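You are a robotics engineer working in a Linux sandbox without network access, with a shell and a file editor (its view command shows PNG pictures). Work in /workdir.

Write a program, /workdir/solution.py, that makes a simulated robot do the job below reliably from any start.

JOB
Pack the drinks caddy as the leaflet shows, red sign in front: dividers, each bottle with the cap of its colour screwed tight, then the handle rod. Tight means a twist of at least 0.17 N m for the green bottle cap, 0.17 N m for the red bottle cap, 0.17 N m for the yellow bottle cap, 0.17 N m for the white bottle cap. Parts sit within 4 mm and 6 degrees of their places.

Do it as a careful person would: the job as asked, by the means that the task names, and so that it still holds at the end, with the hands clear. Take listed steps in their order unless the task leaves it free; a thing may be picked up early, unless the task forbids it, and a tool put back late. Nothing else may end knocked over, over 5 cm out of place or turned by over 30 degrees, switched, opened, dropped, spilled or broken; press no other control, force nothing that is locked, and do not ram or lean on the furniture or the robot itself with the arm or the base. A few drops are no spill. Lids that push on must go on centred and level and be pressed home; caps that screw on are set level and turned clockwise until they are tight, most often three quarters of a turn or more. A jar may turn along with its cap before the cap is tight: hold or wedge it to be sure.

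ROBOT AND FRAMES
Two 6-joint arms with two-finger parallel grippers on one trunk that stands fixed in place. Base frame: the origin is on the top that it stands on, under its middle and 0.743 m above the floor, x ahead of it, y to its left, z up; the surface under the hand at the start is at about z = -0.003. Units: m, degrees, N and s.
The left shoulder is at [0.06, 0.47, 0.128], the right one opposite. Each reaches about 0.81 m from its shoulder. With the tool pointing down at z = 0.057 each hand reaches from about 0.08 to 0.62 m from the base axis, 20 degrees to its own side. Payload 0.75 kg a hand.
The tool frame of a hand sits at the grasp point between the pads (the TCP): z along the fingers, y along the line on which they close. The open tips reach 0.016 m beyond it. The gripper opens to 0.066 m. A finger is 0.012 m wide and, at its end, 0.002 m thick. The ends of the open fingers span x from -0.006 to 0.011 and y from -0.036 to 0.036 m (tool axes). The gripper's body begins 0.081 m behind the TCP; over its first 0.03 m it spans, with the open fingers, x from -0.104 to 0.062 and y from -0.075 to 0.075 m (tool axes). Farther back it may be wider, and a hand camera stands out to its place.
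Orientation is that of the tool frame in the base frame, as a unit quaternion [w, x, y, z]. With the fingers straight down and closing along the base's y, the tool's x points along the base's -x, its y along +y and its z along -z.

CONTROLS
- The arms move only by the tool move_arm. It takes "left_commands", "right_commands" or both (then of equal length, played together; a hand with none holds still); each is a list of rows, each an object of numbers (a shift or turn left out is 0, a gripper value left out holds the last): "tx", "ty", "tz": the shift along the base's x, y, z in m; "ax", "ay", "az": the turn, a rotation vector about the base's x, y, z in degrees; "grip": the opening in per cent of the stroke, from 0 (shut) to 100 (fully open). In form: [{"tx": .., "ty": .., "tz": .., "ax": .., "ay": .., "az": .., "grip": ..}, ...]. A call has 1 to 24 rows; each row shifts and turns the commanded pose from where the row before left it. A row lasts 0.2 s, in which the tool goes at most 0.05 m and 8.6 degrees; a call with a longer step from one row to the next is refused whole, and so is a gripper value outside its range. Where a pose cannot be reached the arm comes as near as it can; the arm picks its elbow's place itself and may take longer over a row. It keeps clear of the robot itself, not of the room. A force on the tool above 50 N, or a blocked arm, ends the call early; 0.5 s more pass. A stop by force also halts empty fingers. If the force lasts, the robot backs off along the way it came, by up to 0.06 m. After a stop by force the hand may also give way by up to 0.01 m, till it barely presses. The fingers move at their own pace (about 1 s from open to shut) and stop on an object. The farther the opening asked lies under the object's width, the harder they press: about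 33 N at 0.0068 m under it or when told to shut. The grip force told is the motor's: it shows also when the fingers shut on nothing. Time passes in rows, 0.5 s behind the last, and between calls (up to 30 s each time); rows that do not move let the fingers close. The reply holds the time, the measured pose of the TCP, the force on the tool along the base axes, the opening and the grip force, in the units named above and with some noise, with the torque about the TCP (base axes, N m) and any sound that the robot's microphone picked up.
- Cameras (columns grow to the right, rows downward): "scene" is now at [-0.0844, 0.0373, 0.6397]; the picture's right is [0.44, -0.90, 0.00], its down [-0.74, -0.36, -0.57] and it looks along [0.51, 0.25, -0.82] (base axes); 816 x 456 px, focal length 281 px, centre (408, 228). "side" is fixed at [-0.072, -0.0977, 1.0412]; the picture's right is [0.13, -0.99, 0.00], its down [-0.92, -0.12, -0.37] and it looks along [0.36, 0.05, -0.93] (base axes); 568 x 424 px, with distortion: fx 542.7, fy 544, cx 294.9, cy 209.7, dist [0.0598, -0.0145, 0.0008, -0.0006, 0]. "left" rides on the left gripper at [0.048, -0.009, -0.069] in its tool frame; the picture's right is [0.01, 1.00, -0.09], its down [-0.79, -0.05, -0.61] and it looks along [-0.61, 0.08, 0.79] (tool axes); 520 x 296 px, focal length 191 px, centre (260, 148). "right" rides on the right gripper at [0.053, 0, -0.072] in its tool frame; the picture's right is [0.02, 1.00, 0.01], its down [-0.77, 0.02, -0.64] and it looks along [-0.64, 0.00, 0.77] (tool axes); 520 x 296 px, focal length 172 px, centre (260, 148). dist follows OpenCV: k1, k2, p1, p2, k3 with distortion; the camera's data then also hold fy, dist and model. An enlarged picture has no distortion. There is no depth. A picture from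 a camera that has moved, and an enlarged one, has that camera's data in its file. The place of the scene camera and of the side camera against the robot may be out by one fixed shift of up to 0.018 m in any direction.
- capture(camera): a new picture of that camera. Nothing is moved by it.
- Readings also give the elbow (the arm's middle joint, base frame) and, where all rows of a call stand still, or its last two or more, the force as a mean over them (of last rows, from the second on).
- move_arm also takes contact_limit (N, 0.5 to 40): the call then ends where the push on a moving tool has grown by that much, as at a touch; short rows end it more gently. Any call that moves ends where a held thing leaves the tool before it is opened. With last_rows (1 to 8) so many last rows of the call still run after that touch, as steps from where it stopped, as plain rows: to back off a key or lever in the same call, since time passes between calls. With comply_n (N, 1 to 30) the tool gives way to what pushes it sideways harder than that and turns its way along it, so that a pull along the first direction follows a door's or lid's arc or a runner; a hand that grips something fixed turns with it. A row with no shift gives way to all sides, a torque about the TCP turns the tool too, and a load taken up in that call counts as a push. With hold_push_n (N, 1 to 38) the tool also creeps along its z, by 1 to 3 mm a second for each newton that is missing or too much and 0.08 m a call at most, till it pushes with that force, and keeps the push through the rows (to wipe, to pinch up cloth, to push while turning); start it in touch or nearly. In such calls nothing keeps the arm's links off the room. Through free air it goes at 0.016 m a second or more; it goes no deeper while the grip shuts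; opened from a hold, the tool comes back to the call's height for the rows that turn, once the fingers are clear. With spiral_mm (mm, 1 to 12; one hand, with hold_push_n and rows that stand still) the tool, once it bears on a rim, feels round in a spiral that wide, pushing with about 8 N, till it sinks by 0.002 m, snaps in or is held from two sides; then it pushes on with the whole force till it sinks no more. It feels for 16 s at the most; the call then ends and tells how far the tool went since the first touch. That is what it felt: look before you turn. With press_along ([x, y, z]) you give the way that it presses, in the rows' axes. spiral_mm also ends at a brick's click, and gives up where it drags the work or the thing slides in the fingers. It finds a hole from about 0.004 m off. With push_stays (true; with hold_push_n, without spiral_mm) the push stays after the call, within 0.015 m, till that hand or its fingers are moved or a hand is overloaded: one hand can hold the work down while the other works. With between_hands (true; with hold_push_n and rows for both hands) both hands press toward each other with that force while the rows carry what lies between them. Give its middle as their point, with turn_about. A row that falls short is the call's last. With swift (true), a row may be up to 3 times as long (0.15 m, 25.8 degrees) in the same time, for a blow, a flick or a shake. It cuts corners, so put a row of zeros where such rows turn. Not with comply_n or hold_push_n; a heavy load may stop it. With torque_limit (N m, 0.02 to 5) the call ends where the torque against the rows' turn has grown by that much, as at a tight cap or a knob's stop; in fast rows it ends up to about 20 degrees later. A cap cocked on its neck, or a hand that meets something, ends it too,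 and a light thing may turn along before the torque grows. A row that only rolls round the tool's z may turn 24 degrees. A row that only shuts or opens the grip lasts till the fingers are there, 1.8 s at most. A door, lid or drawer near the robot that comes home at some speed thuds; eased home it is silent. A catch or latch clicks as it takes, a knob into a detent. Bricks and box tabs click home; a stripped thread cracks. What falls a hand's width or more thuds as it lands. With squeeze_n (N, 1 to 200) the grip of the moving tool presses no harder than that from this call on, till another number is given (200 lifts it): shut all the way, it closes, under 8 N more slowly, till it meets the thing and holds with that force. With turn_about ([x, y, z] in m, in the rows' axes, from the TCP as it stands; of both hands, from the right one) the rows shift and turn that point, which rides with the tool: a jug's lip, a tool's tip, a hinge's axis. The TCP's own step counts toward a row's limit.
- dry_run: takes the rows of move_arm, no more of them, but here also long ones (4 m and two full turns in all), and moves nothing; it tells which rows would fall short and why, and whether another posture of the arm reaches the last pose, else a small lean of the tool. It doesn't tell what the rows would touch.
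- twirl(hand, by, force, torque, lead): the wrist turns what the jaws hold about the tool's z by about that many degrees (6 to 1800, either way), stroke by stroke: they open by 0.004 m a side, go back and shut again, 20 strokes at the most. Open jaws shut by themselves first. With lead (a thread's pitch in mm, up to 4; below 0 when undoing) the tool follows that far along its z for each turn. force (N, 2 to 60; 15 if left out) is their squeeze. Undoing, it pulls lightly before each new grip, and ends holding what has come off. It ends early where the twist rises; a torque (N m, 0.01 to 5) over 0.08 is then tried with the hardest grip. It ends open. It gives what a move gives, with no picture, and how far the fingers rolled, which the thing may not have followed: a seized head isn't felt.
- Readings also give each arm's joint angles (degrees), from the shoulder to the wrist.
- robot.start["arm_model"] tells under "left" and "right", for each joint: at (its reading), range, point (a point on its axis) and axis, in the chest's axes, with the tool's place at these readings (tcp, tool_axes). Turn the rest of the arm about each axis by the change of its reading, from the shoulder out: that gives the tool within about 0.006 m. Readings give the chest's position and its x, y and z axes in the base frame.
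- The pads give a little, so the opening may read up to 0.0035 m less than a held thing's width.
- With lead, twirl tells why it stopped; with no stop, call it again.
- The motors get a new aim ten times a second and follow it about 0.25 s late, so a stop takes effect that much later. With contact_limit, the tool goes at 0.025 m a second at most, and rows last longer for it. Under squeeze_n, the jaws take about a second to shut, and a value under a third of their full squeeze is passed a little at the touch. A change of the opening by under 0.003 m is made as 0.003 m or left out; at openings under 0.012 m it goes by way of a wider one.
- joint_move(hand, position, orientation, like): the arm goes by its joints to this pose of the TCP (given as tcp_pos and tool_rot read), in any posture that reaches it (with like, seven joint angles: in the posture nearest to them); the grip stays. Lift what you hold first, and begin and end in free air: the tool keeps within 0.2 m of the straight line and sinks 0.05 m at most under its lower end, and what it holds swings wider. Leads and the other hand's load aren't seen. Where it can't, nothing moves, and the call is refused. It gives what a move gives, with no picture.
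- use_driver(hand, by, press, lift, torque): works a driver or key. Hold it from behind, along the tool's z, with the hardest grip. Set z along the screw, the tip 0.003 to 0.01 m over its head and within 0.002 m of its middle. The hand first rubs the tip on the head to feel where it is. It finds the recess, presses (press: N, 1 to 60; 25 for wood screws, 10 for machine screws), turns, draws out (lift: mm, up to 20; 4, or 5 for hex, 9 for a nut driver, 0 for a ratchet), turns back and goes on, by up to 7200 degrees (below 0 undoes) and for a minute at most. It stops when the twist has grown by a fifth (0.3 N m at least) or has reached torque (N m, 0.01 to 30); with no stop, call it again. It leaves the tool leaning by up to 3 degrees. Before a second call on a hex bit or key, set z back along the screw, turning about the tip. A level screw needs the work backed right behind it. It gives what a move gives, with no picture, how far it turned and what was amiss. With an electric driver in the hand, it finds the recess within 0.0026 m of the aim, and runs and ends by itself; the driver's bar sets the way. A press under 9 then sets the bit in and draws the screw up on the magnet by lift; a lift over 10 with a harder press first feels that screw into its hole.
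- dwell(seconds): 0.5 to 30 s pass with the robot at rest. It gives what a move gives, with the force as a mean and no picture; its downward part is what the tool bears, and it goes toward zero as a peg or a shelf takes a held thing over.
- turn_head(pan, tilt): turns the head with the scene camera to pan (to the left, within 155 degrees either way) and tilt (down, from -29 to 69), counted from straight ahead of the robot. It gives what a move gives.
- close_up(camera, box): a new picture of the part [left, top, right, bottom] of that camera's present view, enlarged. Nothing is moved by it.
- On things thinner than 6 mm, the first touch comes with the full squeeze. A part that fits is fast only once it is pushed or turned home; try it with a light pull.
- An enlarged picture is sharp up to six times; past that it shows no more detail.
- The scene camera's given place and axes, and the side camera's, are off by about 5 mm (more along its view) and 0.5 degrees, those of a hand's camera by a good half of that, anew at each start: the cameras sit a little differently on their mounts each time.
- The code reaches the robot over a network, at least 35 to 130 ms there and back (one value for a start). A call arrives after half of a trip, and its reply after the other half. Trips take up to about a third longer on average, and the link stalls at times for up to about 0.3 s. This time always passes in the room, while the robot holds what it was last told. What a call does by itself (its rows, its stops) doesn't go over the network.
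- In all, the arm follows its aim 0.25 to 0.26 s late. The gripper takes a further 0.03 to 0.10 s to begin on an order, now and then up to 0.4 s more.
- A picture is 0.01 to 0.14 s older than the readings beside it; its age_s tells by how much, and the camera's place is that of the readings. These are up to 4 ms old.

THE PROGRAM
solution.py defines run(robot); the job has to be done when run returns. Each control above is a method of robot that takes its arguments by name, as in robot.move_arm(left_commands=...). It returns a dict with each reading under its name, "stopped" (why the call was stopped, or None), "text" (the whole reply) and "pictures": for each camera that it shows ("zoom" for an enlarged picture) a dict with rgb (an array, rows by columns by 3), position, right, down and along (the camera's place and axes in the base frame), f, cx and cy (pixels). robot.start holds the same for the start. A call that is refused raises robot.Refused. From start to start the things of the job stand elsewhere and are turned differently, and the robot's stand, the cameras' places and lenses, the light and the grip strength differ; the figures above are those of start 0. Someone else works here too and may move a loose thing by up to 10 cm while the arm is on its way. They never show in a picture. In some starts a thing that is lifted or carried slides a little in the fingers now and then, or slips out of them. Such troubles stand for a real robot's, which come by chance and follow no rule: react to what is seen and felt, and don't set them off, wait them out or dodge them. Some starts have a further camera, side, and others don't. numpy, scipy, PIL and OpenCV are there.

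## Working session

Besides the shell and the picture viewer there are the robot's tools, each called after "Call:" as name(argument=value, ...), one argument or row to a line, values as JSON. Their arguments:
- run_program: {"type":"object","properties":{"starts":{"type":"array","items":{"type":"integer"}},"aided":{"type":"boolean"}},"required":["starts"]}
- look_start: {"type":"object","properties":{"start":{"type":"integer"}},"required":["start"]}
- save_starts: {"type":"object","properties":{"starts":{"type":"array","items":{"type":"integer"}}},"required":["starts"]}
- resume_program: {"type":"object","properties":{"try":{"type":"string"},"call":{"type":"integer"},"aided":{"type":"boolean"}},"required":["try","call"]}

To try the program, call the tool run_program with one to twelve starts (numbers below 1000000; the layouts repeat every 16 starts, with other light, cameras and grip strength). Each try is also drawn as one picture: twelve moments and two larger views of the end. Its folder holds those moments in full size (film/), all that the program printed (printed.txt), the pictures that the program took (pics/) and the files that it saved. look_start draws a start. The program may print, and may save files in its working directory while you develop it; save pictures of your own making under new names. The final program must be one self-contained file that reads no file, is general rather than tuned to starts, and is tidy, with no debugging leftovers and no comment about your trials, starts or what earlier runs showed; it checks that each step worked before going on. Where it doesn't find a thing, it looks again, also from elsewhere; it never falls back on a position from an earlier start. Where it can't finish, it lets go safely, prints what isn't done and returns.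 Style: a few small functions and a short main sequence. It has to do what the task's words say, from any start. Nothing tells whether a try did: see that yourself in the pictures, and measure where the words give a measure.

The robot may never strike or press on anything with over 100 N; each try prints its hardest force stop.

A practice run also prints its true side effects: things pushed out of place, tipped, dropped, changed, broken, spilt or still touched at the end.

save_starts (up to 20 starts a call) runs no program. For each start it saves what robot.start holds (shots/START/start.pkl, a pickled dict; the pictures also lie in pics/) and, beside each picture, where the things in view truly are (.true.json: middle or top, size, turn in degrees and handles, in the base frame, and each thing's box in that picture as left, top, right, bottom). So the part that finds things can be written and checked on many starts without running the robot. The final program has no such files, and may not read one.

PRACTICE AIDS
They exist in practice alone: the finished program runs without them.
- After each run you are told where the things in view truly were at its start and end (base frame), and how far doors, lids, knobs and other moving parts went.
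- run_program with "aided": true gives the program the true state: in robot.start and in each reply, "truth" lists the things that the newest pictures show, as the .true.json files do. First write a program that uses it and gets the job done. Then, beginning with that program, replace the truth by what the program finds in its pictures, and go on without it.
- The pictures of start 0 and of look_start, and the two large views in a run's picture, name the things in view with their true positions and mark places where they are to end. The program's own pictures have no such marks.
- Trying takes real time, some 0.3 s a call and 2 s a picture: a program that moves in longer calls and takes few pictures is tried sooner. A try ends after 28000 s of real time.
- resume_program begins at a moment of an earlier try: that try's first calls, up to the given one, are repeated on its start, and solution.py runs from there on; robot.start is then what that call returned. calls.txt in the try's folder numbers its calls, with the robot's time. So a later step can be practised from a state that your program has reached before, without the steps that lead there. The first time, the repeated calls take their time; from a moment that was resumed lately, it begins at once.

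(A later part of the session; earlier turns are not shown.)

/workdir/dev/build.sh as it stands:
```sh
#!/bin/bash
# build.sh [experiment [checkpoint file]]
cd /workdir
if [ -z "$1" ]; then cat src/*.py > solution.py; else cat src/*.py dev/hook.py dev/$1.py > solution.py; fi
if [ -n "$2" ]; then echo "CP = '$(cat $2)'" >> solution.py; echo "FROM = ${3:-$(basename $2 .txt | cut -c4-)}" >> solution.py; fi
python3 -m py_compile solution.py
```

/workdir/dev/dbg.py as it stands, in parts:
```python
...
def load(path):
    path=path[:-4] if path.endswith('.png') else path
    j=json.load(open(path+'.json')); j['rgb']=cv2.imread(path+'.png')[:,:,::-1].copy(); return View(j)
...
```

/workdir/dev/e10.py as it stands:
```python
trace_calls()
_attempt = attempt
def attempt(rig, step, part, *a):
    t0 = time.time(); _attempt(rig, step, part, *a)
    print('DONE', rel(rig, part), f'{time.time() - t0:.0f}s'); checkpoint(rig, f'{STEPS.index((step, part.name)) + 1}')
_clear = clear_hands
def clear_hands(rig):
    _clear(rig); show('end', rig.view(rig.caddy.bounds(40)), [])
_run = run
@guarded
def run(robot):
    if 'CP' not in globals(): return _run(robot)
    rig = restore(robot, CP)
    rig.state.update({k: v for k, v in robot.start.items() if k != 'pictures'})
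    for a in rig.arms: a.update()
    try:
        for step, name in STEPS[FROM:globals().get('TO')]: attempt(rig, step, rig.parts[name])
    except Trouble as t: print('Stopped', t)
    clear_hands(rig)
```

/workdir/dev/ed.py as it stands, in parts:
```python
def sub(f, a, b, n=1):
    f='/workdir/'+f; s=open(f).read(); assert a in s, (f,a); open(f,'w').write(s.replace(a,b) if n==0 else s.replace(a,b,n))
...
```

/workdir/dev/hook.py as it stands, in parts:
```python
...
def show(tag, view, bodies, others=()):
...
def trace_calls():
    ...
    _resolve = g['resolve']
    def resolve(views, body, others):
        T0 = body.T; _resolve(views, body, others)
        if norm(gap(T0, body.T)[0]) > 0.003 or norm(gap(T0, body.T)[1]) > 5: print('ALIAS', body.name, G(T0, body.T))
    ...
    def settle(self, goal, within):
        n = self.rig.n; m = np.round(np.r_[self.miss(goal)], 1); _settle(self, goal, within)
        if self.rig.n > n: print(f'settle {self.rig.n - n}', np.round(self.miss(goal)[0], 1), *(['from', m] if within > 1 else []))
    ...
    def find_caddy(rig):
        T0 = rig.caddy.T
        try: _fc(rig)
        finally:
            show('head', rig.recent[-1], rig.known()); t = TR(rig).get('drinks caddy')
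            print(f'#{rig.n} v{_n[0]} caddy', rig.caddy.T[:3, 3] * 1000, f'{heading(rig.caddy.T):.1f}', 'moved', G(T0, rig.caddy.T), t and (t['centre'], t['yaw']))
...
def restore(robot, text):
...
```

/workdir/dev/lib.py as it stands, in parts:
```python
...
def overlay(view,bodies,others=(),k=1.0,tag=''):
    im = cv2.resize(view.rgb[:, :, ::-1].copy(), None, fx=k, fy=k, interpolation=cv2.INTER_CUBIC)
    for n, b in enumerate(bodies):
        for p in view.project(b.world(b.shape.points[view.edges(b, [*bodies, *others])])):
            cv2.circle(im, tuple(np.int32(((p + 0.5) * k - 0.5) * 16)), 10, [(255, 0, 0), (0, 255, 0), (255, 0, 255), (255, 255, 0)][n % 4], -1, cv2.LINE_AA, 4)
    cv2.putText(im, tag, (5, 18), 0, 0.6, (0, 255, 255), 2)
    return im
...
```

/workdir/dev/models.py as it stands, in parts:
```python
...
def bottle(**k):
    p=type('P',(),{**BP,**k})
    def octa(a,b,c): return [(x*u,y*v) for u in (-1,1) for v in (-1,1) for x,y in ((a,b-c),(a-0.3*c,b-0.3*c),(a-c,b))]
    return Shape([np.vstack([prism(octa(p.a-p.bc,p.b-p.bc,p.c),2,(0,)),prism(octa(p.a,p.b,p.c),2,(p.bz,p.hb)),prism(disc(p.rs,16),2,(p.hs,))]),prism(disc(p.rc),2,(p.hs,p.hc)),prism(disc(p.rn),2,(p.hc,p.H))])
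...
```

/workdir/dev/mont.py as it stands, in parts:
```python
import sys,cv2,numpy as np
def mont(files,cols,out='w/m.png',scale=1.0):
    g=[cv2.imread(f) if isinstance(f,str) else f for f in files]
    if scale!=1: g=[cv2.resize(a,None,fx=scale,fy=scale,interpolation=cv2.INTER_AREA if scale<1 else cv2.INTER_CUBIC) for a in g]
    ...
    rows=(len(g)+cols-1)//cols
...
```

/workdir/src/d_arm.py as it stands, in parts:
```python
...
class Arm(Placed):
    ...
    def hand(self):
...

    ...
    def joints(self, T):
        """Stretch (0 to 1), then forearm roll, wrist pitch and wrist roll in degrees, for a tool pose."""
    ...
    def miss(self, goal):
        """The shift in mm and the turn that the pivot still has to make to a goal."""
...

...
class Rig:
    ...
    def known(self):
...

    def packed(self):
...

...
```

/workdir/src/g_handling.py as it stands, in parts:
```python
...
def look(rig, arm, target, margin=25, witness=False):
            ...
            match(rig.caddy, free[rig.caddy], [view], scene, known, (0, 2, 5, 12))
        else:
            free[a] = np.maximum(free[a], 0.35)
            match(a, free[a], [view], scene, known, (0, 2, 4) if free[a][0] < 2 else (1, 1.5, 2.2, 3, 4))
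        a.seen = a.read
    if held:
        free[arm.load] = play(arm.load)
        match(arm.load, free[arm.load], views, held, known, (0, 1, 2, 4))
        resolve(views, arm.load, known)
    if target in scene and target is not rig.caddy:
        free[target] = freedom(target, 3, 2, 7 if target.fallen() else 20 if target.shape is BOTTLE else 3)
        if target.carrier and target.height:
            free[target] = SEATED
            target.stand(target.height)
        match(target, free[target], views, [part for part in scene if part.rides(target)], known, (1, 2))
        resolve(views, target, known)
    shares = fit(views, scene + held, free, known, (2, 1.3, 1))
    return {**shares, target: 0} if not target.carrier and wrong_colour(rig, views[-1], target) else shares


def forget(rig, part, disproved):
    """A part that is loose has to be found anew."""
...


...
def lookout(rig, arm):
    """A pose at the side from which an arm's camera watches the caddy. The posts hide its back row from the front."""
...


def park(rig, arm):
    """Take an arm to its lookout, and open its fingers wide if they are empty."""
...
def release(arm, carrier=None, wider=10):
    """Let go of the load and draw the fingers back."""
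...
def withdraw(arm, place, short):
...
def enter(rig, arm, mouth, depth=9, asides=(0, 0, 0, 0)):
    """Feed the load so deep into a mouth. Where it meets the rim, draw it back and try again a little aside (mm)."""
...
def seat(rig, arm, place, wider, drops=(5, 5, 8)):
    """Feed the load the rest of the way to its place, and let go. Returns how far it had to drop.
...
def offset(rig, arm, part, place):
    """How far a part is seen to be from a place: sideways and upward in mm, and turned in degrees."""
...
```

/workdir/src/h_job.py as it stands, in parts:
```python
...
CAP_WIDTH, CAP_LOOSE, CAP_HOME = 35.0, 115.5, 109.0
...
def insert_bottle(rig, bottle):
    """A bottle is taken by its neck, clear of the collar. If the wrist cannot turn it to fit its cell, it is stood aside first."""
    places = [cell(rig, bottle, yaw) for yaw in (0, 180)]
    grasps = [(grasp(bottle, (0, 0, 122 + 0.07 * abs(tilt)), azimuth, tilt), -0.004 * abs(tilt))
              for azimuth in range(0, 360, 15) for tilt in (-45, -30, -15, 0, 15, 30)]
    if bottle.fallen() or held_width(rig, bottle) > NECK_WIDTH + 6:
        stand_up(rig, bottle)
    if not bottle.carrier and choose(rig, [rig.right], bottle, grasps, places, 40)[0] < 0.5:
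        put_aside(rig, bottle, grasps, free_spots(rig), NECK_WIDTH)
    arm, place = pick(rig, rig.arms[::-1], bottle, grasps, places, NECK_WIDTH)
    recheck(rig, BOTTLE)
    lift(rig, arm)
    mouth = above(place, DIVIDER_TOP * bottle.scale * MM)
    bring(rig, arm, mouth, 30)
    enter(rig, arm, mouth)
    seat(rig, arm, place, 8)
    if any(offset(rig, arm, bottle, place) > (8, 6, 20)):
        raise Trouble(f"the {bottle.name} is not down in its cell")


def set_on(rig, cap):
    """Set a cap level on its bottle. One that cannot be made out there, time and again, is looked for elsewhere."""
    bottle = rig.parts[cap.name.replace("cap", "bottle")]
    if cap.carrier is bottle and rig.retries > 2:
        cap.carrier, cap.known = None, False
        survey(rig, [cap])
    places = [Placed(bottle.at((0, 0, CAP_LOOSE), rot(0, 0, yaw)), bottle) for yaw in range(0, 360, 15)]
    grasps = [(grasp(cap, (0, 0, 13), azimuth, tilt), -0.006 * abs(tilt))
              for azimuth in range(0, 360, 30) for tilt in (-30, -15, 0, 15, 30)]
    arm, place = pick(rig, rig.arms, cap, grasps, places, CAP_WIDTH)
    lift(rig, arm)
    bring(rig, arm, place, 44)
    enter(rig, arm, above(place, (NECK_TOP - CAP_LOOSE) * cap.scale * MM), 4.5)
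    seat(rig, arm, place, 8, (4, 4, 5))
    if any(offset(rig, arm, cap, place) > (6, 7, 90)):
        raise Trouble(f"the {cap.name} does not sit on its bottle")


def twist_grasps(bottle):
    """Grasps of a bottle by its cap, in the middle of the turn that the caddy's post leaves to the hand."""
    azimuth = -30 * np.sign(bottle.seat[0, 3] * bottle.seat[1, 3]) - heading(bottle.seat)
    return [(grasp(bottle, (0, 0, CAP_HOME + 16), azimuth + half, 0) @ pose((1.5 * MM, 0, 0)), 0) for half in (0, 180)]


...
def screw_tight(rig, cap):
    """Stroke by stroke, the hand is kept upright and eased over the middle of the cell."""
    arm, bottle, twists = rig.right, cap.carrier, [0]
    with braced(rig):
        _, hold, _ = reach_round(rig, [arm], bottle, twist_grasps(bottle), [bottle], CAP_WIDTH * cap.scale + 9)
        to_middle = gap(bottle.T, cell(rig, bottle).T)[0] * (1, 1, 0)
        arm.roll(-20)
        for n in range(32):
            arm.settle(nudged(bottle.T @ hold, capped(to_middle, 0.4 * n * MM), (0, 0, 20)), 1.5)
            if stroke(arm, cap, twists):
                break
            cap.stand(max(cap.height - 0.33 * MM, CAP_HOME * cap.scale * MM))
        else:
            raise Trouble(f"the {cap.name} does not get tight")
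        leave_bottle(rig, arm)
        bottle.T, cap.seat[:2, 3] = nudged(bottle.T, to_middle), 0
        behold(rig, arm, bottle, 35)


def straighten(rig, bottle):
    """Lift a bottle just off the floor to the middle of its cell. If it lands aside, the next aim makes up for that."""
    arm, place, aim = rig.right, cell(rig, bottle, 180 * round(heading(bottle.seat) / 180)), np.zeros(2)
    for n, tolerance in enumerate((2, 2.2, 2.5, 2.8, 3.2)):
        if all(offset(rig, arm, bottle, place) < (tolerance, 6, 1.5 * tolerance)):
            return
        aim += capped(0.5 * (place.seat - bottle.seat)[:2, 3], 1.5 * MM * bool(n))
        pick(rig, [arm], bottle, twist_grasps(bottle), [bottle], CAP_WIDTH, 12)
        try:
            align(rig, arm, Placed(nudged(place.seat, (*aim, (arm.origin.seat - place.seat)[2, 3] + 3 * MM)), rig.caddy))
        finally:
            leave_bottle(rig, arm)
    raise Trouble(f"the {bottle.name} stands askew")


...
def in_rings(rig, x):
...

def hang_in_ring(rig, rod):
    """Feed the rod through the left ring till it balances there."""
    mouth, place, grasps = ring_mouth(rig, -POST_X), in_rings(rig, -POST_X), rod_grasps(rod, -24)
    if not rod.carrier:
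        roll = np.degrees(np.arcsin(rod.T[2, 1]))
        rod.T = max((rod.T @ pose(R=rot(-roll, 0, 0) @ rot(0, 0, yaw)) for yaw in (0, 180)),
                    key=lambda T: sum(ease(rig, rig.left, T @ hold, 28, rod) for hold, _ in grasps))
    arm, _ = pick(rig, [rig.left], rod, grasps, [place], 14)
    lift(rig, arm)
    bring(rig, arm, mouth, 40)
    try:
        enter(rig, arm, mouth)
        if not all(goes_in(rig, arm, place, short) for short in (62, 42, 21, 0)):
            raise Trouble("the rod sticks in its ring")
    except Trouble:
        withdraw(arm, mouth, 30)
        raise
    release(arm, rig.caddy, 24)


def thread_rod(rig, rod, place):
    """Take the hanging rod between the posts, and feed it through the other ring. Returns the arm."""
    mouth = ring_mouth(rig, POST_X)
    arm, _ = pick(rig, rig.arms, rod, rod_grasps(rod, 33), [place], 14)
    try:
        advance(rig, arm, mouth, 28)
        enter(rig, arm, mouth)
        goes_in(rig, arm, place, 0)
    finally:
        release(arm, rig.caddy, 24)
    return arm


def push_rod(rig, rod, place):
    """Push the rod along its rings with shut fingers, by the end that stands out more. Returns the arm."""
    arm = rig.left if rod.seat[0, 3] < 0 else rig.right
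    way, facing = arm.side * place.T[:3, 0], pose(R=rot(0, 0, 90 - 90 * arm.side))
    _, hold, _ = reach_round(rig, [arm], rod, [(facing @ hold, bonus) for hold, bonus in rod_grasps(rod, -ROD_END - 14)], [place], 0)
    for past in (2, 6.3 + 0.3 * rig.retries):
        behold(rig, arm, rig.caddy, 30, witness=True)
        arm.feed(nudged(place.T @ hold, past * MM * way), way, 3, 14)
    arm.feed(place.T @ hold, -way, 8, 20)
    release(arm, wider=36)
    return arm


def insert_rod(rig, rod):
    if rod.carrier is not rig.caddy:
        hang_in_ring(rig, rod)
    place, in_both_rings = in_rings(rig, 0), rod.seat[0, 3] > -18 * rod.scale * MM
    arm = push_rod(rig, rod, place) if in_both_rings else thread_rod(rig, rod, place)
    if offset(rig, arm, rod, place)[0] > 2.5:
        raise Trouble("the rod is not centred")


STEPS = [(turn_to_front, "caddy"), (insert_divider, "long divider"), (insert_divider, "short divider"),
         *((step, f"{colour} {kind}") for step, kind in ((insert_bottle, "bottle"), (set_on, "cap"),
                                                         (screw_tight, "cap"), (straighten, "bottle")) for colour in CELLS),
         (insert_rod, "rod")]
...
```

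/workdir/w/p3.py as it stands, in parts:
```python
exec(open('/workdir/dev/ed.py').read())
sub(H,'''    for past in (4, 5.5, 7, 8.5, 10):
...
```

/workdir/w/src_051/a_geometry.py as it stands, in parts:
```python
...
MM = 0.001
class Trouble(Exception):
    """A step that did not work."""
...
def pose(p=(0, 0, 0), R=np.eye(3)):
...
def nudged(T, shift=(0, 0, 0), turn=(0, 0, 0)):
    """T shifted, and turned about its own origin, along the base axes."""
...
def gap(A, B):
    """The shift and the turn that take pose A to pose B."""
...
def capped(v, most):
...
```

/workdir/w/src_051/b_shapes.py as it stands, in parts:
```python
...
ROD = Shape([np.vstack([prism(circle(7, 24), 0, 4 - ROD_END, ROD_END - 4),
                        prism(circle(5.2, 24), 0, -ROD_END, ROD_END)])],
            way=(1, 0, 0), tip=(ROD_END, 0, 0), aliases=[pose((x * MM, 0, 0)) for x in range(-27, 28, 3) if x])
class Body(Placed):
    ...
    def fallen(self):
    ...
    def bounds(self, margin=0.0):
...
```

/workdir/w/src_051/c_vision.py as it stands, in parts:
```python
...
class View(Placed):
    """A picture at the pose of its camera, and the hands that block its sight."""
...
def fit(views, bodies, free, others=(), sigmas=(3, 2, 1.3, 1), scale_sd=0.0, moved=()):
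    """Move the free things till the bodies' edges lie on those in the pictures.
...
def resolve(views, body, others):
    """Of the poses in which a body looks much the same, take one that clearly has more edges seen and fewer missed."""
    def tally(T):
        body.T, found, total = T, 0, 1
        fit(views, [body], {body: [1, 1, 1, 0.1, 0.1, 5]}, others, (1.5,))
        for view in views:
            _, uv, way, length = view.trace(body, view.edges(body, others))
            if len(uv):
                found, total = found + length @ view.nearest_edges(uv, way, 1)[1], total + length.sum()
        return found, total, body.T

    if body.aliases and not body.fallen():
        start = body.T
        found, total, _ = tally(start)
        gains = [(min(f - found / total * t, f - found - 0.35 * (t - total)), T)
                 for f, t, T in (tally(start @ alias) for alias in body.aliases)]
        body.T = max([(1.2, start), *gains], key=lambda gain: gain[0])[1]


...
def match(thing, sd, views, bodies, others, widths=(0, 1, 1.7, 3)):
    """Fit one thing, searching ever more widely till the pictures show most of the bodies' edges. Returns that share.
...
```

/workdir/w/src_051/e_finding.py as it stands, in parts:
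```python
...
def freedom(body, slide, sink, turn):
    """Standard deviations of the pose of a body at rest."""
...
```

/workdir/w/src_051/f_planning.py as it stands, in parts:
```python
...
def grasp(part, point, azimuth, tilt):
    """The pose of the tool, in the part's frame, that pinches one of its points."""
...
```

View /workdir/runs/053_start93/v311_end.jpg

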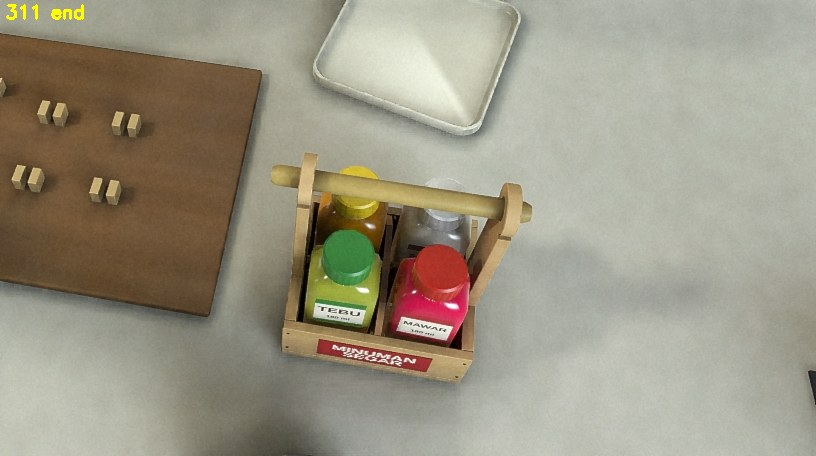

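```bash
cd /workdir; cat > dev/t60.py <<'E'
exec(open('/workdir/dev/lib.py').read())
TRUE={72:2,73:1,74:-1,75:1,77:-1,78:1,79:0,80:1,81:0,82:1,83:-1,84:0,86:2,87:-2,88:2,89:-1,90:0,91:-2,92:-2,93:5,94:-2,95:-1}
ims=[]
for s,t in TRUE.items():
    d=glob.glob(f'runs/05[13]_start{s}')[0]
    f=max(glob.glob(d+'/pics/*_zoom.png'),key=lambda f:int(os.path.basename(f).split('_')[0]))
    pic={**json.load(open(f[:-4]+'.json')),'rgb':cv2.imread(f)[:,:,::-1]}
    out=[]
    for dx in (0,-12,-5,5,12):
        rig=restore(None,open(d+'/cp_20.txt').read())
        for a in rig.arms: a.seat=lookout(rig,a)
        view=View(pic,rig.head,[])
        rod,caddy=rig.rod,rig.caddy
        e0=rod.seat[0,3]/MM
        rod.seat[0,3]+=dx*MM
        c=match(caddy,freedom(caddy,5,0.2,2.5),[view],rig.packed(),rig.known(),(1,2))
        others=[p for p in rig.packed() if p is not rod]
        fit([view],others,{caddy:[2,2,2,0.6,0.6,1]},rig.known())
        sd=[3,1,0.5,0.1,0.3,0.5]
        r=match(rod,sd,[view],[rod],rig.known(),(0,))
        e1=rod.seat[0,3]/MM
        resolve([view],rod,rig.known())
        sh=fit([view],rig.packed(),{caddy:[2,2,2,0.6,0.6,1],rod:sd},rig.known(),(2,1.3,1))
        out.append(rod.seat[0,3]/MM)
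        if dx==0: ims.append(overlay(view,[rod,caddy],rig.known(),2.0,str(s))[240:560,440:1160])
    print(s,'true',-t,f'hand {e0:.1f} head',np.round(out,1),f'{c:.2f} {sh[rod]:.2f} scale {rod.scale:.3f}')
cv2.imwrite('w/m.png',np.vstack([np.hstack(ims[k:k+2]) for k in range(0,8,2)]))
E
OMP_NUM_THREADS=1 python3 dev/t60.py
```

```text
72 true -2 hand -2.3 head [-1.8 -1.8 -1.8 -1.8 -1.8] 0.68 0.89 scale 0.951
73 true -1 hand -0.9 head [-1.5 -1.5 -1.5 -1.5 -1.5] 0.60 0.80 scale 1.001
74 true 1 hand 0.8 head [1. 1. 1. 1. 1.] 0.74 0.79 scale 0.921
75 true -1 hand -1.3 head [-0.9 -0.9 -0.9 -0.9 -0.9] 0.66 0.84 scale 0.991
77 true 1 hand -0.0 head [0.6 0.7 0.6 0.7 0.6] 0.70 0.86 scale 0.951
78 true -1 hand -0.7 head [-1.1 -1.1 -1.1 -1.2 -1.1] 0.65 0.81 scale 1.014
79 true 0 hand 0.5 head [0.6 0.6 0.6 0.6 0.6] 0.69 0.83 scale 1.027
80 true -1 hand -1.6 head [-1.2 -1.2 -1.2 -1.2 -1.2] 0.66 0.82 scale 1.020
81 true 0 hand -0.5 head [0.1 0.1 0.1 0.1 0.1] 0.68 0.86 scale 1.062
82 true -1 hand -1.8 head [-0.4 -0.3 -0.4 -0.4 -0.4] 0.68 0.82 scale 0.998
83 true 1 hand 1.2 head [1.1 1.2 1.1 1.1 1.1] 0.66 0.81 scale 1.068
84 true 0 hand -0.4 head [-0.2 -0.2 -0.2 -0.2 -0.2] 0.68 0.81 scale 0.934
86 true -2 hand -1.7 head [-1.3 -1.3 -1.3 -1.3 -1.3] 0.64 0.86 scale 1.008
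87 true 2 hand 1.9 head [2.1 2.1 2.1 2.  2. ] 0.70 0.83 scale 0.949
88 true -2 hand -1.3 head [-1. -1. -1. -1. -1.] 0.70 0.83 scale 0.955
89 true 1 hand 0.7 head [0.6 0.6 0.6 0.6 0.6] 0.69 0.83 scale 0.997
90 true 0 hand -0.4 head [0.3 0.3 0.2 0.2 0.2] 0.66 0.82 scale 0.924
91 true 2 hand 1.4 head [1.6 1.6 1.6 1.5 1.5] 0.70 0.84 scale 0.985
92 true 2 hand 2.0 head [1.9 2.  1.9 1.9 1.9] 0.65 0.80 scale 0.941
93 true -5 hand 0.1 head [-4.8 -4.8 -4.8 -4.8 -4.8] 0.67 0.86 scale 0.952
94 true 2 hand 1.4 head [1.8 1.8 1.7 1.7 1.8] 0.74 0.85 scale 1.021
95 true 1 hand 0.0 head [0. 0. 0. 0. 0.] 0.70 0.82 scale 1.027
```

```bash
cd /workdir; for d in runs/048_* runs/051_* runs/053_*; do echo -n "${d##*_}: "; grep -E "ALIAS rod|Trouble.*rod" $d/log.txt | sed -E 's/ALIAS rod \[ *[-0-9.]+ +([-0-9.]+).*/\1/; s/Trouble: the //' | tr '\n' ' '; echo; done; python3 dev/mont.py 2 0.9 runs/053_start93/v249* runs/053_start93/v250* runs/053_start93/v251* runs/053_start93/v252*
```

```text
start60: 14.91 -11.77 rod is not centred. 
start61: 0.38 
start62: 0.75 -6.11 
start63: 3.16 
start64: 3.07 8.9 rod sticks in its ring. 6.06 -20.88 12.17 rod is not centred. 
start65: -5.83 
start66: 2.61 1.46 
start67: 
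start68: rod does not go in. 
start69: 
start70: -3.79 
start71: 
start72: -0.21 
start73: 
start74: -0.13 rod is not centred. 
start75: -2.51 -5.91 
start76: 
start77: 
start78: 0.35 -0.23 0.18 -12.86 
start79: 
start80: -5.96 -5.82 9.01 rod is not centred. -11.76 rod is not centred. 
start81: -5.97 -6.04 12. rod is not centred. 
start82: 1.91 
start83: 2.26 -5.99 
start84: fingers missed the rod. 
start85: 
start86: -8.94 rod is not centred. 
start87: 
start88: -5.86 
start89: 
start90: -9.84 
start91: 
start92: -4.65 
start93: 8.98 20.83 rod sticks in its ring. -23.86 20.94 rod sticks in its ring. -18.14 
start94: 
start95: 
```

View /workdir/w/m.png

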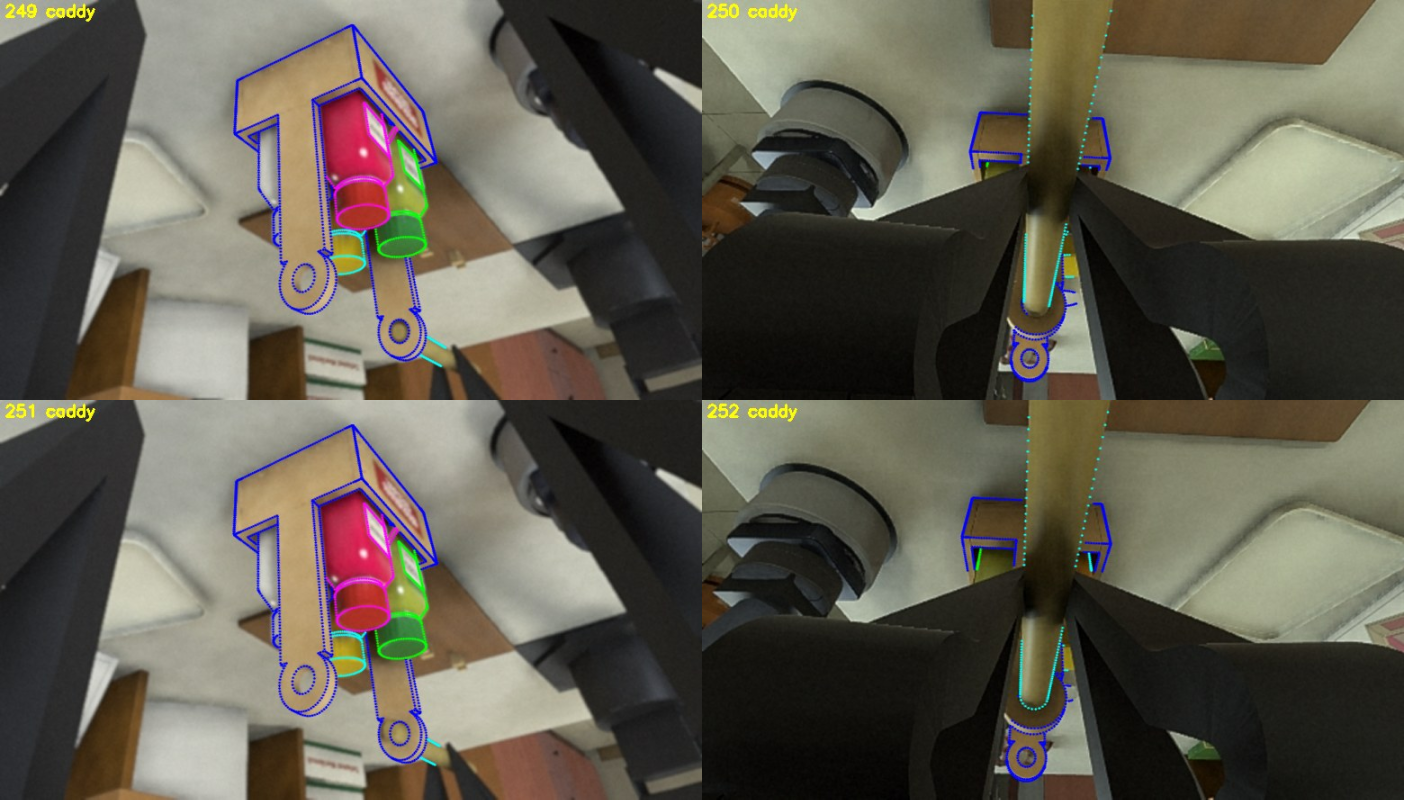

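```bash
cd /workdir; for s in 048_start60 048_start64 051_start80 051_start81 053_start86 053_start90 051_start78 048_start62 051_start75; do echo "== $s"; sed -n '/CHECKPOINT 19/,$p' runs/$s/log.txt | grep -E "ALIAS|look|Trouble|grip|DONE" | sed -E 's/ALIAS rod \[ *([-0-9.]+) +([-0-9.]+).*/<A \1,\2>/; s/.*look (l|r)[a-z]+ caddy.*est \[ *([-0-9]+).*/\2/; s/.*look (l|r)[a-z]+ (rod|caddy).*/\1:\2/; s/Trouble: the //' | tr '\n' ' '; echo; done
```

```text
== 048_start60
l:rod l:rod grip 12.2 -191 -154 -146 -135 -135 -122 -122 -103 -103 -80 -80 -59 l:rod l:rod grip 12.2 -60 -50 -36 -26 -14 <A 0.01,14.91> -18 -16 -16 <A 0.04,-11.77> -3 l:rod rod is not centred. l:rod l:rod l:caddy l:caddy l:rod DONE est [  0.44   0.38 166.69  -0.03] 289s 
== 048_start64
l:rod l:rod grip 12.4 <A -0.21,3.07> -200 -167 -160 -145 -145 <A 0.08,8.9> -136 rod sticks in its ring. -188 -166 -159 -144 -144 -128 -128 -107 -107 -87 -86 -66 l:rod l:rod grip 12.4 -65 -52 -36 -28 -21 <A 0.48,6.06> -44 <A -1.67,-20.88> -19 -20 -19 -44 -43 -28 -15 <A 1.24,12.17> -12 -9 -10 -10 l:rod rod is not centred. l:rod l:rod l:caddy l:caddy l:rod DONE est [  0.88   0.37 179.76   0.07] 469s 
== 051_start80
l:rod l:rod grip 12.4 <A -0.08,-5.96> -194 -168 -160 -146 -146 -127 -127 -107 -107 -87 -87 -63 l:rod l:rod grip 12.6 -63 -62 -38 <A -0.07,-5.82> -20 -12 -12 <A 0.2,9.01> -11 l:rod rod is not centred. l:rod l:rod l:caddy l:caddy <A 0.6,-11.76> l:rod rod is not centred. r:rod r:rod r:caddy r:caddy r:rod DONE est [ -1.59   0.45 181.23  -0.01] 252s 
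== 051_start81
l:rod l:rod grip 12.4 <A 0.12,-5.97> -199 -175 -167 -152 -152 -129 -128 -108 -108 -88 -88 -68 l:rod l:rod grip 12.4 -67 -53 -37 -29 -21 -50 -39 <A 0.01,-6.04> -20 -17 -17 <A -0.15,12.> -14 l:rod rod is not centred. l:rod l:rod l:caddy l:caddy l:rod DONE est [ -0.52   0.54 188.66  -0.07] 234s 
== 053_start86
l:rod l:rod grip 12.6 <A 0.06,-8.94> -187 -168 -159 -145 -145 -128 -128 -108 -108 -84 -85 -65 l:rod l:rod grip 12.6 -64 -49 -36 -26 -12 -12 -1 l:rod rod is not centred. l:rod l:rod l:caddy l:caddy l:rod DONE est [ -1.69   0.46 179.1   -0.32] 242s 
== 053_start90
l:rod l:rod grip 12.6 -186 <A 0.06,-9.84> -152 -146 -131 -131 -123 -123 -101 -100 -79 -79 -61 l:rod l:rod grip 12.6 -58 -49 -33 -26 -12 -11 1 l:rod DONE est [ -0.41  -0.33 164.91   0.17] 186s 
== 051_start78
<A -21.04,0.35> l:rod <A 15.58,-0.23> l:rod <A -12.09,0.18> l:rod grip 12.4 -203 -168 <A -0.24,-12.86> -146 -146 -146 -125 -125 -105 -105 -84 -84 -65 l:rod l:rod grip 12.4 -64 -51 -39 -27 -12 -12 0 l:rod DONE est [ -0.7    0.59 180.78  -0.51] 158s 
== 048_start62
<A -27.09,0.75> l:rod l:rod grip 12.5 <A 0.21,-6.11> -193 -168 -160 -144 -145 -127 -126 -106 -106 -83 -83 -66 l:rod l:rod grip 12.5 -66 -49 -37 -27 -14 -0 l:rod DONE est [ -1.01   0.55 180.8   -0.05] 236s 
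== 051_start75
<A -23.89,-2.51> l:rod l:rod grip 12.3 <A 0.56,-5.91> -184 -165 -156 -140 -139 -123 -124 -105 -106 -84 -84 -64 l:rod l:rod grip 12.3 -64 -49 -35 -25 -13 -14 -0 l:rod DONE est [ -1.32   0.83 176.2   -0.6 ] 162s 
```

```bash
cd /workdir; cp -r src w/src_053; cat > w/edit.py <<'E'
exec(open('/workdir/dev/ed.py').read())
sub(H,'''        raise Trouble(f"the {cap.name} does not sit on its bottle")
''','''        raise Trouble(f"the {cap.name} does not sit on its bottle")
    bottle.T, cap.seat[:2, 3] = nudged(bottle.T, gap(bottle.T, cap.T)[0] * (1, 1, 0)), 0
''')
sub(H,'''def twist_grasps(bottle):
    """Grasps of a bottle by its cap, in the middle of the turn that the caddy's post leaves to the hand."""''',
'''def twist_grasps(arm, bottle):
    """Grasps of a bottle by its cap, in the middle of the turn that the caddy's post and the wrist's range leave to the hand."""''')
sub(H,'''    return [(grasp(bottle, (0, 0, CAP_HOME + 16), azimuth + half, 0) @ pose((1.5 * MM, 0, 0)), 0) for half in (0, 180)]
''','''    holds = [grasp(bottle, (0, 0, CAP_HOME + 16), azimuth + half, 0) @ pose((1.5 * MM, 0, 0)) for half in (0, 180)]
    return [(hold, 0.15) for hold in holds if abs(arm.joints(bottle.T @ hold)[3]) < 150]
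''')
sub(H,'[arm], bottle, twist_grasps(bottle), [bottle], CAP_WIDTH * cap','[arm], bottle, twist_grasps(arm, bottle), [bottle], CAP_WIDTH * cap')
sub(H,'twist_grasps(bottle), [bottle], CAP_WIDTH, 12','twist_grasps(arm, bottle), [bottle], CAP_WIDTH, 12')
sub(H,'''            arm.settle(nudged(bottle.T @ hold, capped(to_middle, 0.4 * n * MM), (0, 0, 20)), 1.5)
''','''            goal = nudged(bottle.T @ hold, capped(to_middle, 0.4 * n * MM), (0, 0, 20))
            arm.settle(goal, 1.5)
            if norm(arm.miss(goal)[0]) > 12:
                raise Trouble(f"the hand does not stay over the {cap.name}")
''')
sub(H,'''    """Feed the rod through the left ring till it balances there."""''','''    """Feed the rod through the left ring till it balances there. From the hand, a ring's rim looks like the rod's end."""''')
sub(H,'''        enter(rig, arm, mouth)
        if not all(goes_in''','''        enter(rig, arm, mouth)
        rod.aliases = ()
        if not all(goes_in''')
sub(H,'''        withdraw(arm, mouth, 30)
        raise
''','''        withdraw(arm, mouth, 30)
        raise
''')
sub(H,'''    if not rod.carrier:
        roll =''','''    rod.aliases = ROD.aliases
    if not rod.carrier:
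        roll =''')
sub(H,''' and feed it through the other ring. Returns the arm."""''',''' and feed it through the other ring."""''')
sub(H,'''        release(arm, rig.caddy, 24)
    return arm
''','''        release(arm, rig.caddy, 24)
''')
sub(H,''' by the end that stands out more. Returns the arm."""''',''' by the end that stands out more."""''')
sub(H,'''    release(arm, wider=36)
    return arm
''','''    release(arm, wider=36)


def rod_offset(rig, rod):
    """How far the rod is off the caddy's middle (mm). With the hands aside, the head camera sees both of its ends."""
    for arm in rig.arms:
        park(rig, arm)
    find_caddy(rig)
    views, free = [rig.view(rig.caddy.bounds(40))], {rig.caddy: [2, 2, 2, 0.6, 0.6, 1], rod: [3, 1, 0.5, 0.1, 0.5, 0.5]}
    fit(views, rig.packed(), free, rig.known())
    resolve(views, rod, rig.known(), ROD.aliases)
    if fit(views, rig.packed(), free, rig.known(), (2, 1.3, 1))[rod] < 0.4:
        forget(rig, rod, False)
        raise Trouble("the rod is not in its rings")
    return abs(rod.seat[0, 3]) / MM
''')
sub(H,'''    place, in_both_rings = in_rings(rig, 0), rod.seat[0, 3] > -18 * rod.scale * MM
    arm = push_rod(rig, rod, place) if in_both_rings else thread_rod(rig, rod, place)
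    if offset(rig, arm, rod, place)[0] > 2.5:
''','''    in_both_rings = rod.seat[0, 3] > -18 * rod.scale * MM
    (push_rod if in_both_rings else thread_rod)(rig, rod, in_rings(rig, 0))
    if rod_offset(rig, rod) > 2.5:
''')
sub(C,'def resolve(views, body, others):','def resolve(views, body, others, aliases):')
sub(C,'    if body.aliases and not body.fallen():','    if aliases and not body.fallen():')
sub(C,'for alias in body.aliases)]','for alias in aliases)]')
sub(G,'resolve(views, arm.load, known)','resolve(views, arm.load, known, arm.load.aliases)')
sub(G,'resolve(views, target, known)','resolve(views, target, known, target.aliases)')
E
cat dev/ed.py; python3 w/edit.py
sed -i 's/def resolve(views, body, others):/def resolve(views, body, others, aliases):/; s/_resolve(views, body, others)/_resolve(views, body, others, aliases)/' dev/hook.py
cat >> dev/e10.py <<'E'
_ro = rod_offset
def rod_offset(rig, rod):
    x0 = rod.seat[0, 3] / MM
    try: return _ro(rig, rod)
    finally: show('rodcheck', rig.recent[-1], rig.packed()); print(f'RODCHECK hand {x0:.1f} head {rod.seat[0, 3] / MM:.1f}')
E
cat dev/mock.py
```

```text
def sub(f, a, b, n=1):
    f='/workdir/'+f; s=open(f).read(); assert a in s, (f,a); open(f,'w').write(s.replace(a,b) if n==0 else s.replace(a,b,n))
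def cut(f, a, b, new):
    f='/workdir/'+f; s=open(f).read(); i=s.index(a); j=s.index(b,i) if b else len(s); open(f,'w').write(s[:i]+new+s[j:])
A,B,C,D,E,F,G,H=['src/'+n+'.py' for n in 'a_geometry b_shapes c_vision d_arm e_finding f_planning g_handling h_job'.split()]
"""python3 dev/mock.py layouts... : runs solution.py on an ideal robot with blank pictures (smoke test, reach, clearance)."""
import sys,os,pickle,glob,json,runpy,numpy as np,builtins
from scipy.spatial.transform import Rotation as Ro

def go(n):
    os.makedirs(f'/workdir/w/mock/{n}',exist_ok=True); os.chdir(f'/workdir/w/mock/{n}')
    g={'__name__':'s'}; src=open('/workdir/solution.py').read()
    exec(compile(src,'/workdir/solution.py','exec'),g)
    if 'true_bodies' not in g: exec(open('/workdir/dev/hook.py').read(),g)
    g['RECORD']=False; g['show']=lambda *a,**k:None
    st=pickle.load(open(f'/workdir/shots/{n}/start.pkl','rb')); truth={}
    for f in glob.glob(f'/workdir/shots/{n}/pics/*.true.json'):
        d=json.load(open(f)); d=d if isinstance(d,list) else d['things']; truth.update({t['name']:t for t in d})
    TB=g['true_bodies'](truth.values()); rigs=[]; count={'fit':0,'search':0}; worst={}; high={}
    init=g['Rig'].__init__
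    def ini(self,*a): init(self,*a); rigs.append(self)
    g['Rig'].__init__=ini
    _fit,_search=g['fit'],g['search']
    def fit(views,bodies,free,*a,**k):
        count['fit']+=1
        if count['fit']%25==1: _fit(views,bodies,free,*a,**k)
        return {b:0.8 for b in [*bodies,'all']}
    def search(thing,*a,**k):
        count['search']+=1
        if count['search']%25==1: T=thing.T; _search(thing,*a,**k); thing.T=T
        return np.zeros(6)
    g['fit'],g['search']=fit,search
    g['wrong_colour']=lambda *a,f=g['wrong_colour']:f(*a) and False; g['merit']=lambda *a:0.7
    def find_missing(rig,view,least):
        for k,p in rig.parts.items():
            if not p.known and k in TB: p.carrier=None; p.T,p.scale,p.known=TB[k].T,TB[k].scale,True
    g['find_missing']=find_missing; g['face_sign']=lambda *a:None
    class Robot:
        start=st
        class Refused(Exception): pass
        def __init__(s): s.n=0
        def reply(s,**k):
            s.n+=1; return {**{a:b for a,b in rigs[-1].state.items() if a!='pictures'},'stopped':None,'text':'','pictures':{},**k}
        def move_arm(s,**k):
            rig=rigs[-1]; out={}
            for arm in rig.arms:
                h=arm.name; rows=k.get(h+'_commands')
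                if not rows: continue
                assert len(rows)<=24
                p=np.array(rig.state[h+'_tcp_pos'],float); R=Ro.from_quat(np.roll(rig.state[h+'_tool_rot'],-1)); w=rig.state[h+'_grip_width']
                for r in rows:
                    d=np.array([r['tx'],r['ty'],r['tz']]); t=np.array([r['ax'],r['ay'],r['az']])
                    roll=np.linalg.norm(np.cross(t,R.as_matrix()[:,2]))<0.3
                    assert np.linalg.norm(d)<=0.05 and np.linalg.norm(t)<=(24 if roll else 8.6),r
                    p=p+d; R=Ro.from_rotvec(t,degrees=True)*R; T=g['nudged'](g['pose'](p,R.as_matrix()),*arm.error)
                    if 'grip' in r:
                        assert 0<=r['grip']<=100; w=r['grip']*0.00066
                        if w<0.002 and rig.known():
                            P=g['apply'](T,g['PINCH']); near=min(rig.known(),key=lambda b:b.shape.distance(b.local(P[None]))-5*(b.shape is g['CAP']))
                            w={'caddy':9 if T[2,2]<-.5 else 31,'divider':5,'bottle':26,'cap':35,'rod':14}[near.name.split()[-1]]*near.scale*.001-.001 if near.shape.distance(near.local(P[None]))<3 else 0
                    sl=arm.slack(T)
                    if arm.load: high[arm.load.name]=max(high.get(arm.load.name,0),int((T@arm.pivot())[2,3]*100))
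                    if sl<0.05 and s.n>8: worst[h,'slack']=min(worst.get((h,'slack'),(9,)),(round(float(sl),2),s.n,str(np.round(arm.joints(T),2)),str(np.round(T[:3,3],2))))
                    hand=g['Body']('',g['hand_shape'](round(w*1000)),T)
                    for b in rig.known():
                        if b.rides(arm) or b.shape.distance(b.local(g['apply'](T,g['PINCH'])[None]))<12: continue
                        dd=hand.distance(b)
                        if arm.load and np.linalg.norm(d)>0.0125:
                            dl=arm.load.distance(b)
                            if dl<12: key=('LOAD',arm.load.name,b.name); worst[key]=min(worst.get(key,(99,)),(round(float(dl),1),s.n))
                        if dd<3.5: key=(h,arm.load and arm.load.name,b.name); worst[key]=min(worst.get(key,(9,)),(round(float(dd),1),s.n))
                out.update({h+'_tcp_pos':list(p),h+'_tool_rot':list(np.roll(R.as_quat(),1)),h+'_grip_width':w,h+'_ft_force':[0,0,1.0],**({h+'_grasp_force':30*(rows[-1]['grip']==0)} if 'grip' in rows[-1] else {}),h+'_moment':[0,0,0.4*(s.n%40>30)*(w<0.037)*(rows[-1]['az']<=0)]})
            if 'torque_limit' in k and s.n%7==0: out['stopped']='torque'
            return s.reply(**out)
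        def joint_move(s,hand,position,orientation,like): return s.reply(**{hand+'_tcp_pos':position,hand+'_tool_rot':orientation,hand+'_joint angles':like})
        def turn_head(s,**k): return s.reply()
        def dwell(s,**k): return s.reply()
        def pic(s,c): p=st['pictures'][c]; return {**p,'rgb':np.full_like(p['rgb'],90)}
        def capture(s,camera): return s.reply(pictures={camera:s.pic(camera)})
        def close_up(s,camera,box): return s.reply(pictures={'zoom':s.pic(camera)})
    r=Robot(); g['run'](r); builtins.print(n,'calls',r.n,*high.values(),{k:v for k,v in worst.items() if k!=('right',None,'caddy') or v[0]<-1},[l[:80] for l in open('log.txt') if l.startswith(('Trou','Stop','Trace'))][:2])
for n in sys.argv[1:]: go(int(n))
```

```bash
cd /workdir; cat > w/edit.py <<'E'
exec(open('/workdir/dev/ed.py').read())
sub(H,'''    views, free = [rig.view(rig.caddy.bounds(40))], {rig.caddy: [2, 2, 2, 0.6, 0.6, 1], rod: [3, 1, 0.5, 0.1, 0.5, 0.5]}
    fit(views, rig.packed(), free, rig.known())
''','''    views, free = [rig.view(rig.caddy.bounds(40))], {rig.caddy: [2, 2, 2, 0.6, 0.6, 1], rod: [3, 1, 0.5, 0.1, 0.5, 0.5]}
    fit(views, rig.packed(), free, rig.known())
    match(rod, [3, 0.5, 0.5, 0.1, 2, 2], views, [rod], rig.known(), (0, 1, 2))
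''')
sub(H,'''        forget(rig, rod, False)
''','''        rod.carrier, rod.known = None, False
''')
sub(H,'''        hang_in_ring(rig, rod)
    in_both''','''        hang_in_ring(rig, rod)
    elif rod_centred(rig, rod):
        return
    in_both''')
sub(H,'''    if rod_offset(rig, rod) > 2.5:''','''    if not rod_centred(rig, rod):''')
sub(H,'''def rod_offset(rig, rod):
    """How far the rod is off the caddy's middle (mm). With the hands aside, the head camera sees both of its ends."""''',
'''def rod_centred(rig, rod):
    """With the hands aside, the head camera sees both ends of the rod."""''')
sub(H,'''    return abs(rod.seat[0, 3]) / MM
''','''    return abs(rod.seat[0, 3]) < 2.5 * MM
''')
sub('dev/e10.py','rod_offset','rod_centred',0)
E
python3 w/edit.py
cat > dev/t60.py <<'E'
exec(open('/workdir/dev/lib.py').read())
TRUE={72:2,73:1,74:-1,75:1,77:-1,78:1,79:0,80:1,81:0,82:1,83:-1,84:0,86:2,87:-2,88:2,89:-1,90:0,91:-2,92:-2,93:5,94:-2,95:-1}
park=lambda *a:None
for s,t in list(TRUE.items())[int(sys.argv[1])::2]:
    d=glob.glob(f'runs/05[13]_start{s}')[0]
    f=max(glob.glob(d+'/pics/*_zoom.png'),key=lambda f:int(os.path.basename(f).split('_')[0]))
    pic={**json.load(open(f[:-4]+'.json')),'rgb':cv2.imread(f)[:,:,::-1]}
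    out=[]
    for dx,tilt,yaw in ((0,0,0),(-12,0,0),(0,6,0),(8,-6,2),(0,3,-5)):
        rig=restore(None,open(d+'/cp_20.txt').read())
        for a in rig.arms: a.seat=lookout(rig,a); a.seen=None
        rig.view=lambda *a:View(pic,rig.head,[])
        rod=rig.rod
        rod.seat=nudged(rod.seat,(dx*MM,0,0),(0,tilt,yaw))
        try: rod_centred(rig,rod); out.append(rod.seat[0,3]/MM)
        except Trouble: out.append(99)
    print(s,'true',-t,np.round(out,1))
E
export OMP_NUM_THREADS=1; python3 dev/t60.py 0 & python3 dev/t60.py 1; wait
```

```text
72 true -2 [-1.9 -1.8 -1.3 -2.4 -1.8]
74 true 1 [1.  1.  1.2 0.6 1. ]
77 true 1 [0.6 0.7 0.7 0.2 0.6]
79 true 0 [ 0.6  0.6  1.  -0.1  0.6]
81 true 0 [ 0.   0.2 -0.2 -0.7  0. ]
83 true 1 [1.1 1.1 1.4 0.4 1.2]
86 true -2 [-1.4 -1.3 -0.7 -1.9 -1.3]
88 true -2 [-1.  -1.  -0.8 -1.6 -1. ]
90 true 0 [ 0.2  0.2  0.3 -0.2  0.2]
92 true 2 [1.9 1.9 2.4 1.3 1.9]
94 true 2 [1.7 1.7 2.5 1.  1.7]
73 true -1 [-1.5 -1.5 -0.8 -2.2 -1.5]
75 true -1 [-1.  -1.  -0.4 -1.6 -0.9]
78 true -1 [-1.2 -1.2 -0.5 -1.9 -1.1]
80 true -1 [-1.2 -1.3 -0.9 -1.8 -1.2]
82 true -1 [-0.5 -0.4 -0.3 -1.  -0.5]
84 true 0 [-0.2 -0.2  0.1 -0.8 -0.2]
87 true 2 [2.  2.1 2.2 1.5 2. ]
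89 true 1 [ 0.6  0.6  1.1 -0.1  0.6]
91 true 2 [1.5 1.5 1.8 0.9 1.5]
93 true -5 [-4.7 -4.7 -4.2 -5.3 -4.7]
95 true 1 [ 0.1  0.   0.5 -0.5  0.1]
```

```bash
cd /workdir; dev/build.sh e10; export OMP_NUM_THREADS=1; (python3 dev/mock.py 0 5 10 & python3 dev/mock.py 3 13 15; wait) 2>&1 | cut -c1-420; grep -h "choose .* bottle" w/mock/5/log.txt | tail -8 | cut -c1-120
```

```text
0 calls 1110 3 13 14 10 11 10 10 30 21 16 17 17 {('right', None, 'yellow cap'): (3.1, 722), ('left', None, 'caddy'): (3.2, 1068)} []
5 calls 1065 3 11 12 13 11 9 9 28 25 18 16 15 {('left', None, 'green bottle'): (3.5, 646), ('left', None, 'yellow bottle'): (3.2, 646), ('right', None, 'yellow cap'): (2.0, 682), ('right', None, 'white cap'): (3.3, 755), ('right', None, 'red cap'): (2.6, 919)} []
10 calls 1068 3 11 12 18 11 9 9 18 16 15 16 16 {('left', None, 'yellow bottle'): (3.2, 642), ('right', None, 'yellow cap'): (2.1, 679), ('right', None, 'red cap'): (3.5, 875)} []
3 calls 1072 3 13 14 18 10 10 10 31 22 17 18 18 {('left', None, 'caddy'): (2.7, 1029)} []
13 calls 1067 3 13 13 9 9 9 9 30 31 16 17 16 {('right', None, 'yellow cap'): (1.9, 680), ('right', None, 'white cap'): (3.2, 759), ('right', None, 'red cap'): (2.9, 919)} []
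15 calls 1069 3 13 13 18 9 9 9 30 21 16 17 17 {('right', 'slack'): (-0.27, 194, '[  1.     8.12 115.75 -25.05]', '[ 0.39 -0.07  0.32]'), ('right', None, 'yellow cap'): (3.0, 681), ('right', None, 'white cap'): (2.9, 759)} []
choose green bottle 0.65 right at [  1.3   -0.75 115.21] z [ 0.  0. -1.] x [-0.5  -0.87  0.  ] 0.0s
choose green bottle 0.68 right at [  1.3   -0.75 115.21] z [ 0.  0. -1.] x [-0.5  -0.87  0.  ] 0.0s
choose red bottle 0.72 right at [  1.3    0.75 115.21] z [ 0.  0. -1.] x [-0.5   0.87  0.  ] 0.0s
choose red bottle 0.80 right at [  1.3    0.75 115.21] z [ 0.  0. -1.] x [-0.5   0.87  0.  ] 0.0s
choose yellow bottle 0.68 right at [  1.3    0.75 115.21] z [ 0.  0. -1.] x [ 0.5  -0.87  0.  ] 0.0s
choose yellow bottle 0.73 right at [  1.3    0.75 115.21] z [ 0.  0. -1.] x [ 0.5  -0.87  0.  ] 0.0s
choose white bottle 0.62 right at [  1.3   -0.75 115.21] z [ 0.  0. -1.] x [-0.5  -0.87  0.  ] 0.0s
choose white bottle 0.65 right at [  1.3   -0.75 115.21] z [ 0.  0. -1.] x [-0.5  -0.87  0.  ] 0.0s
```

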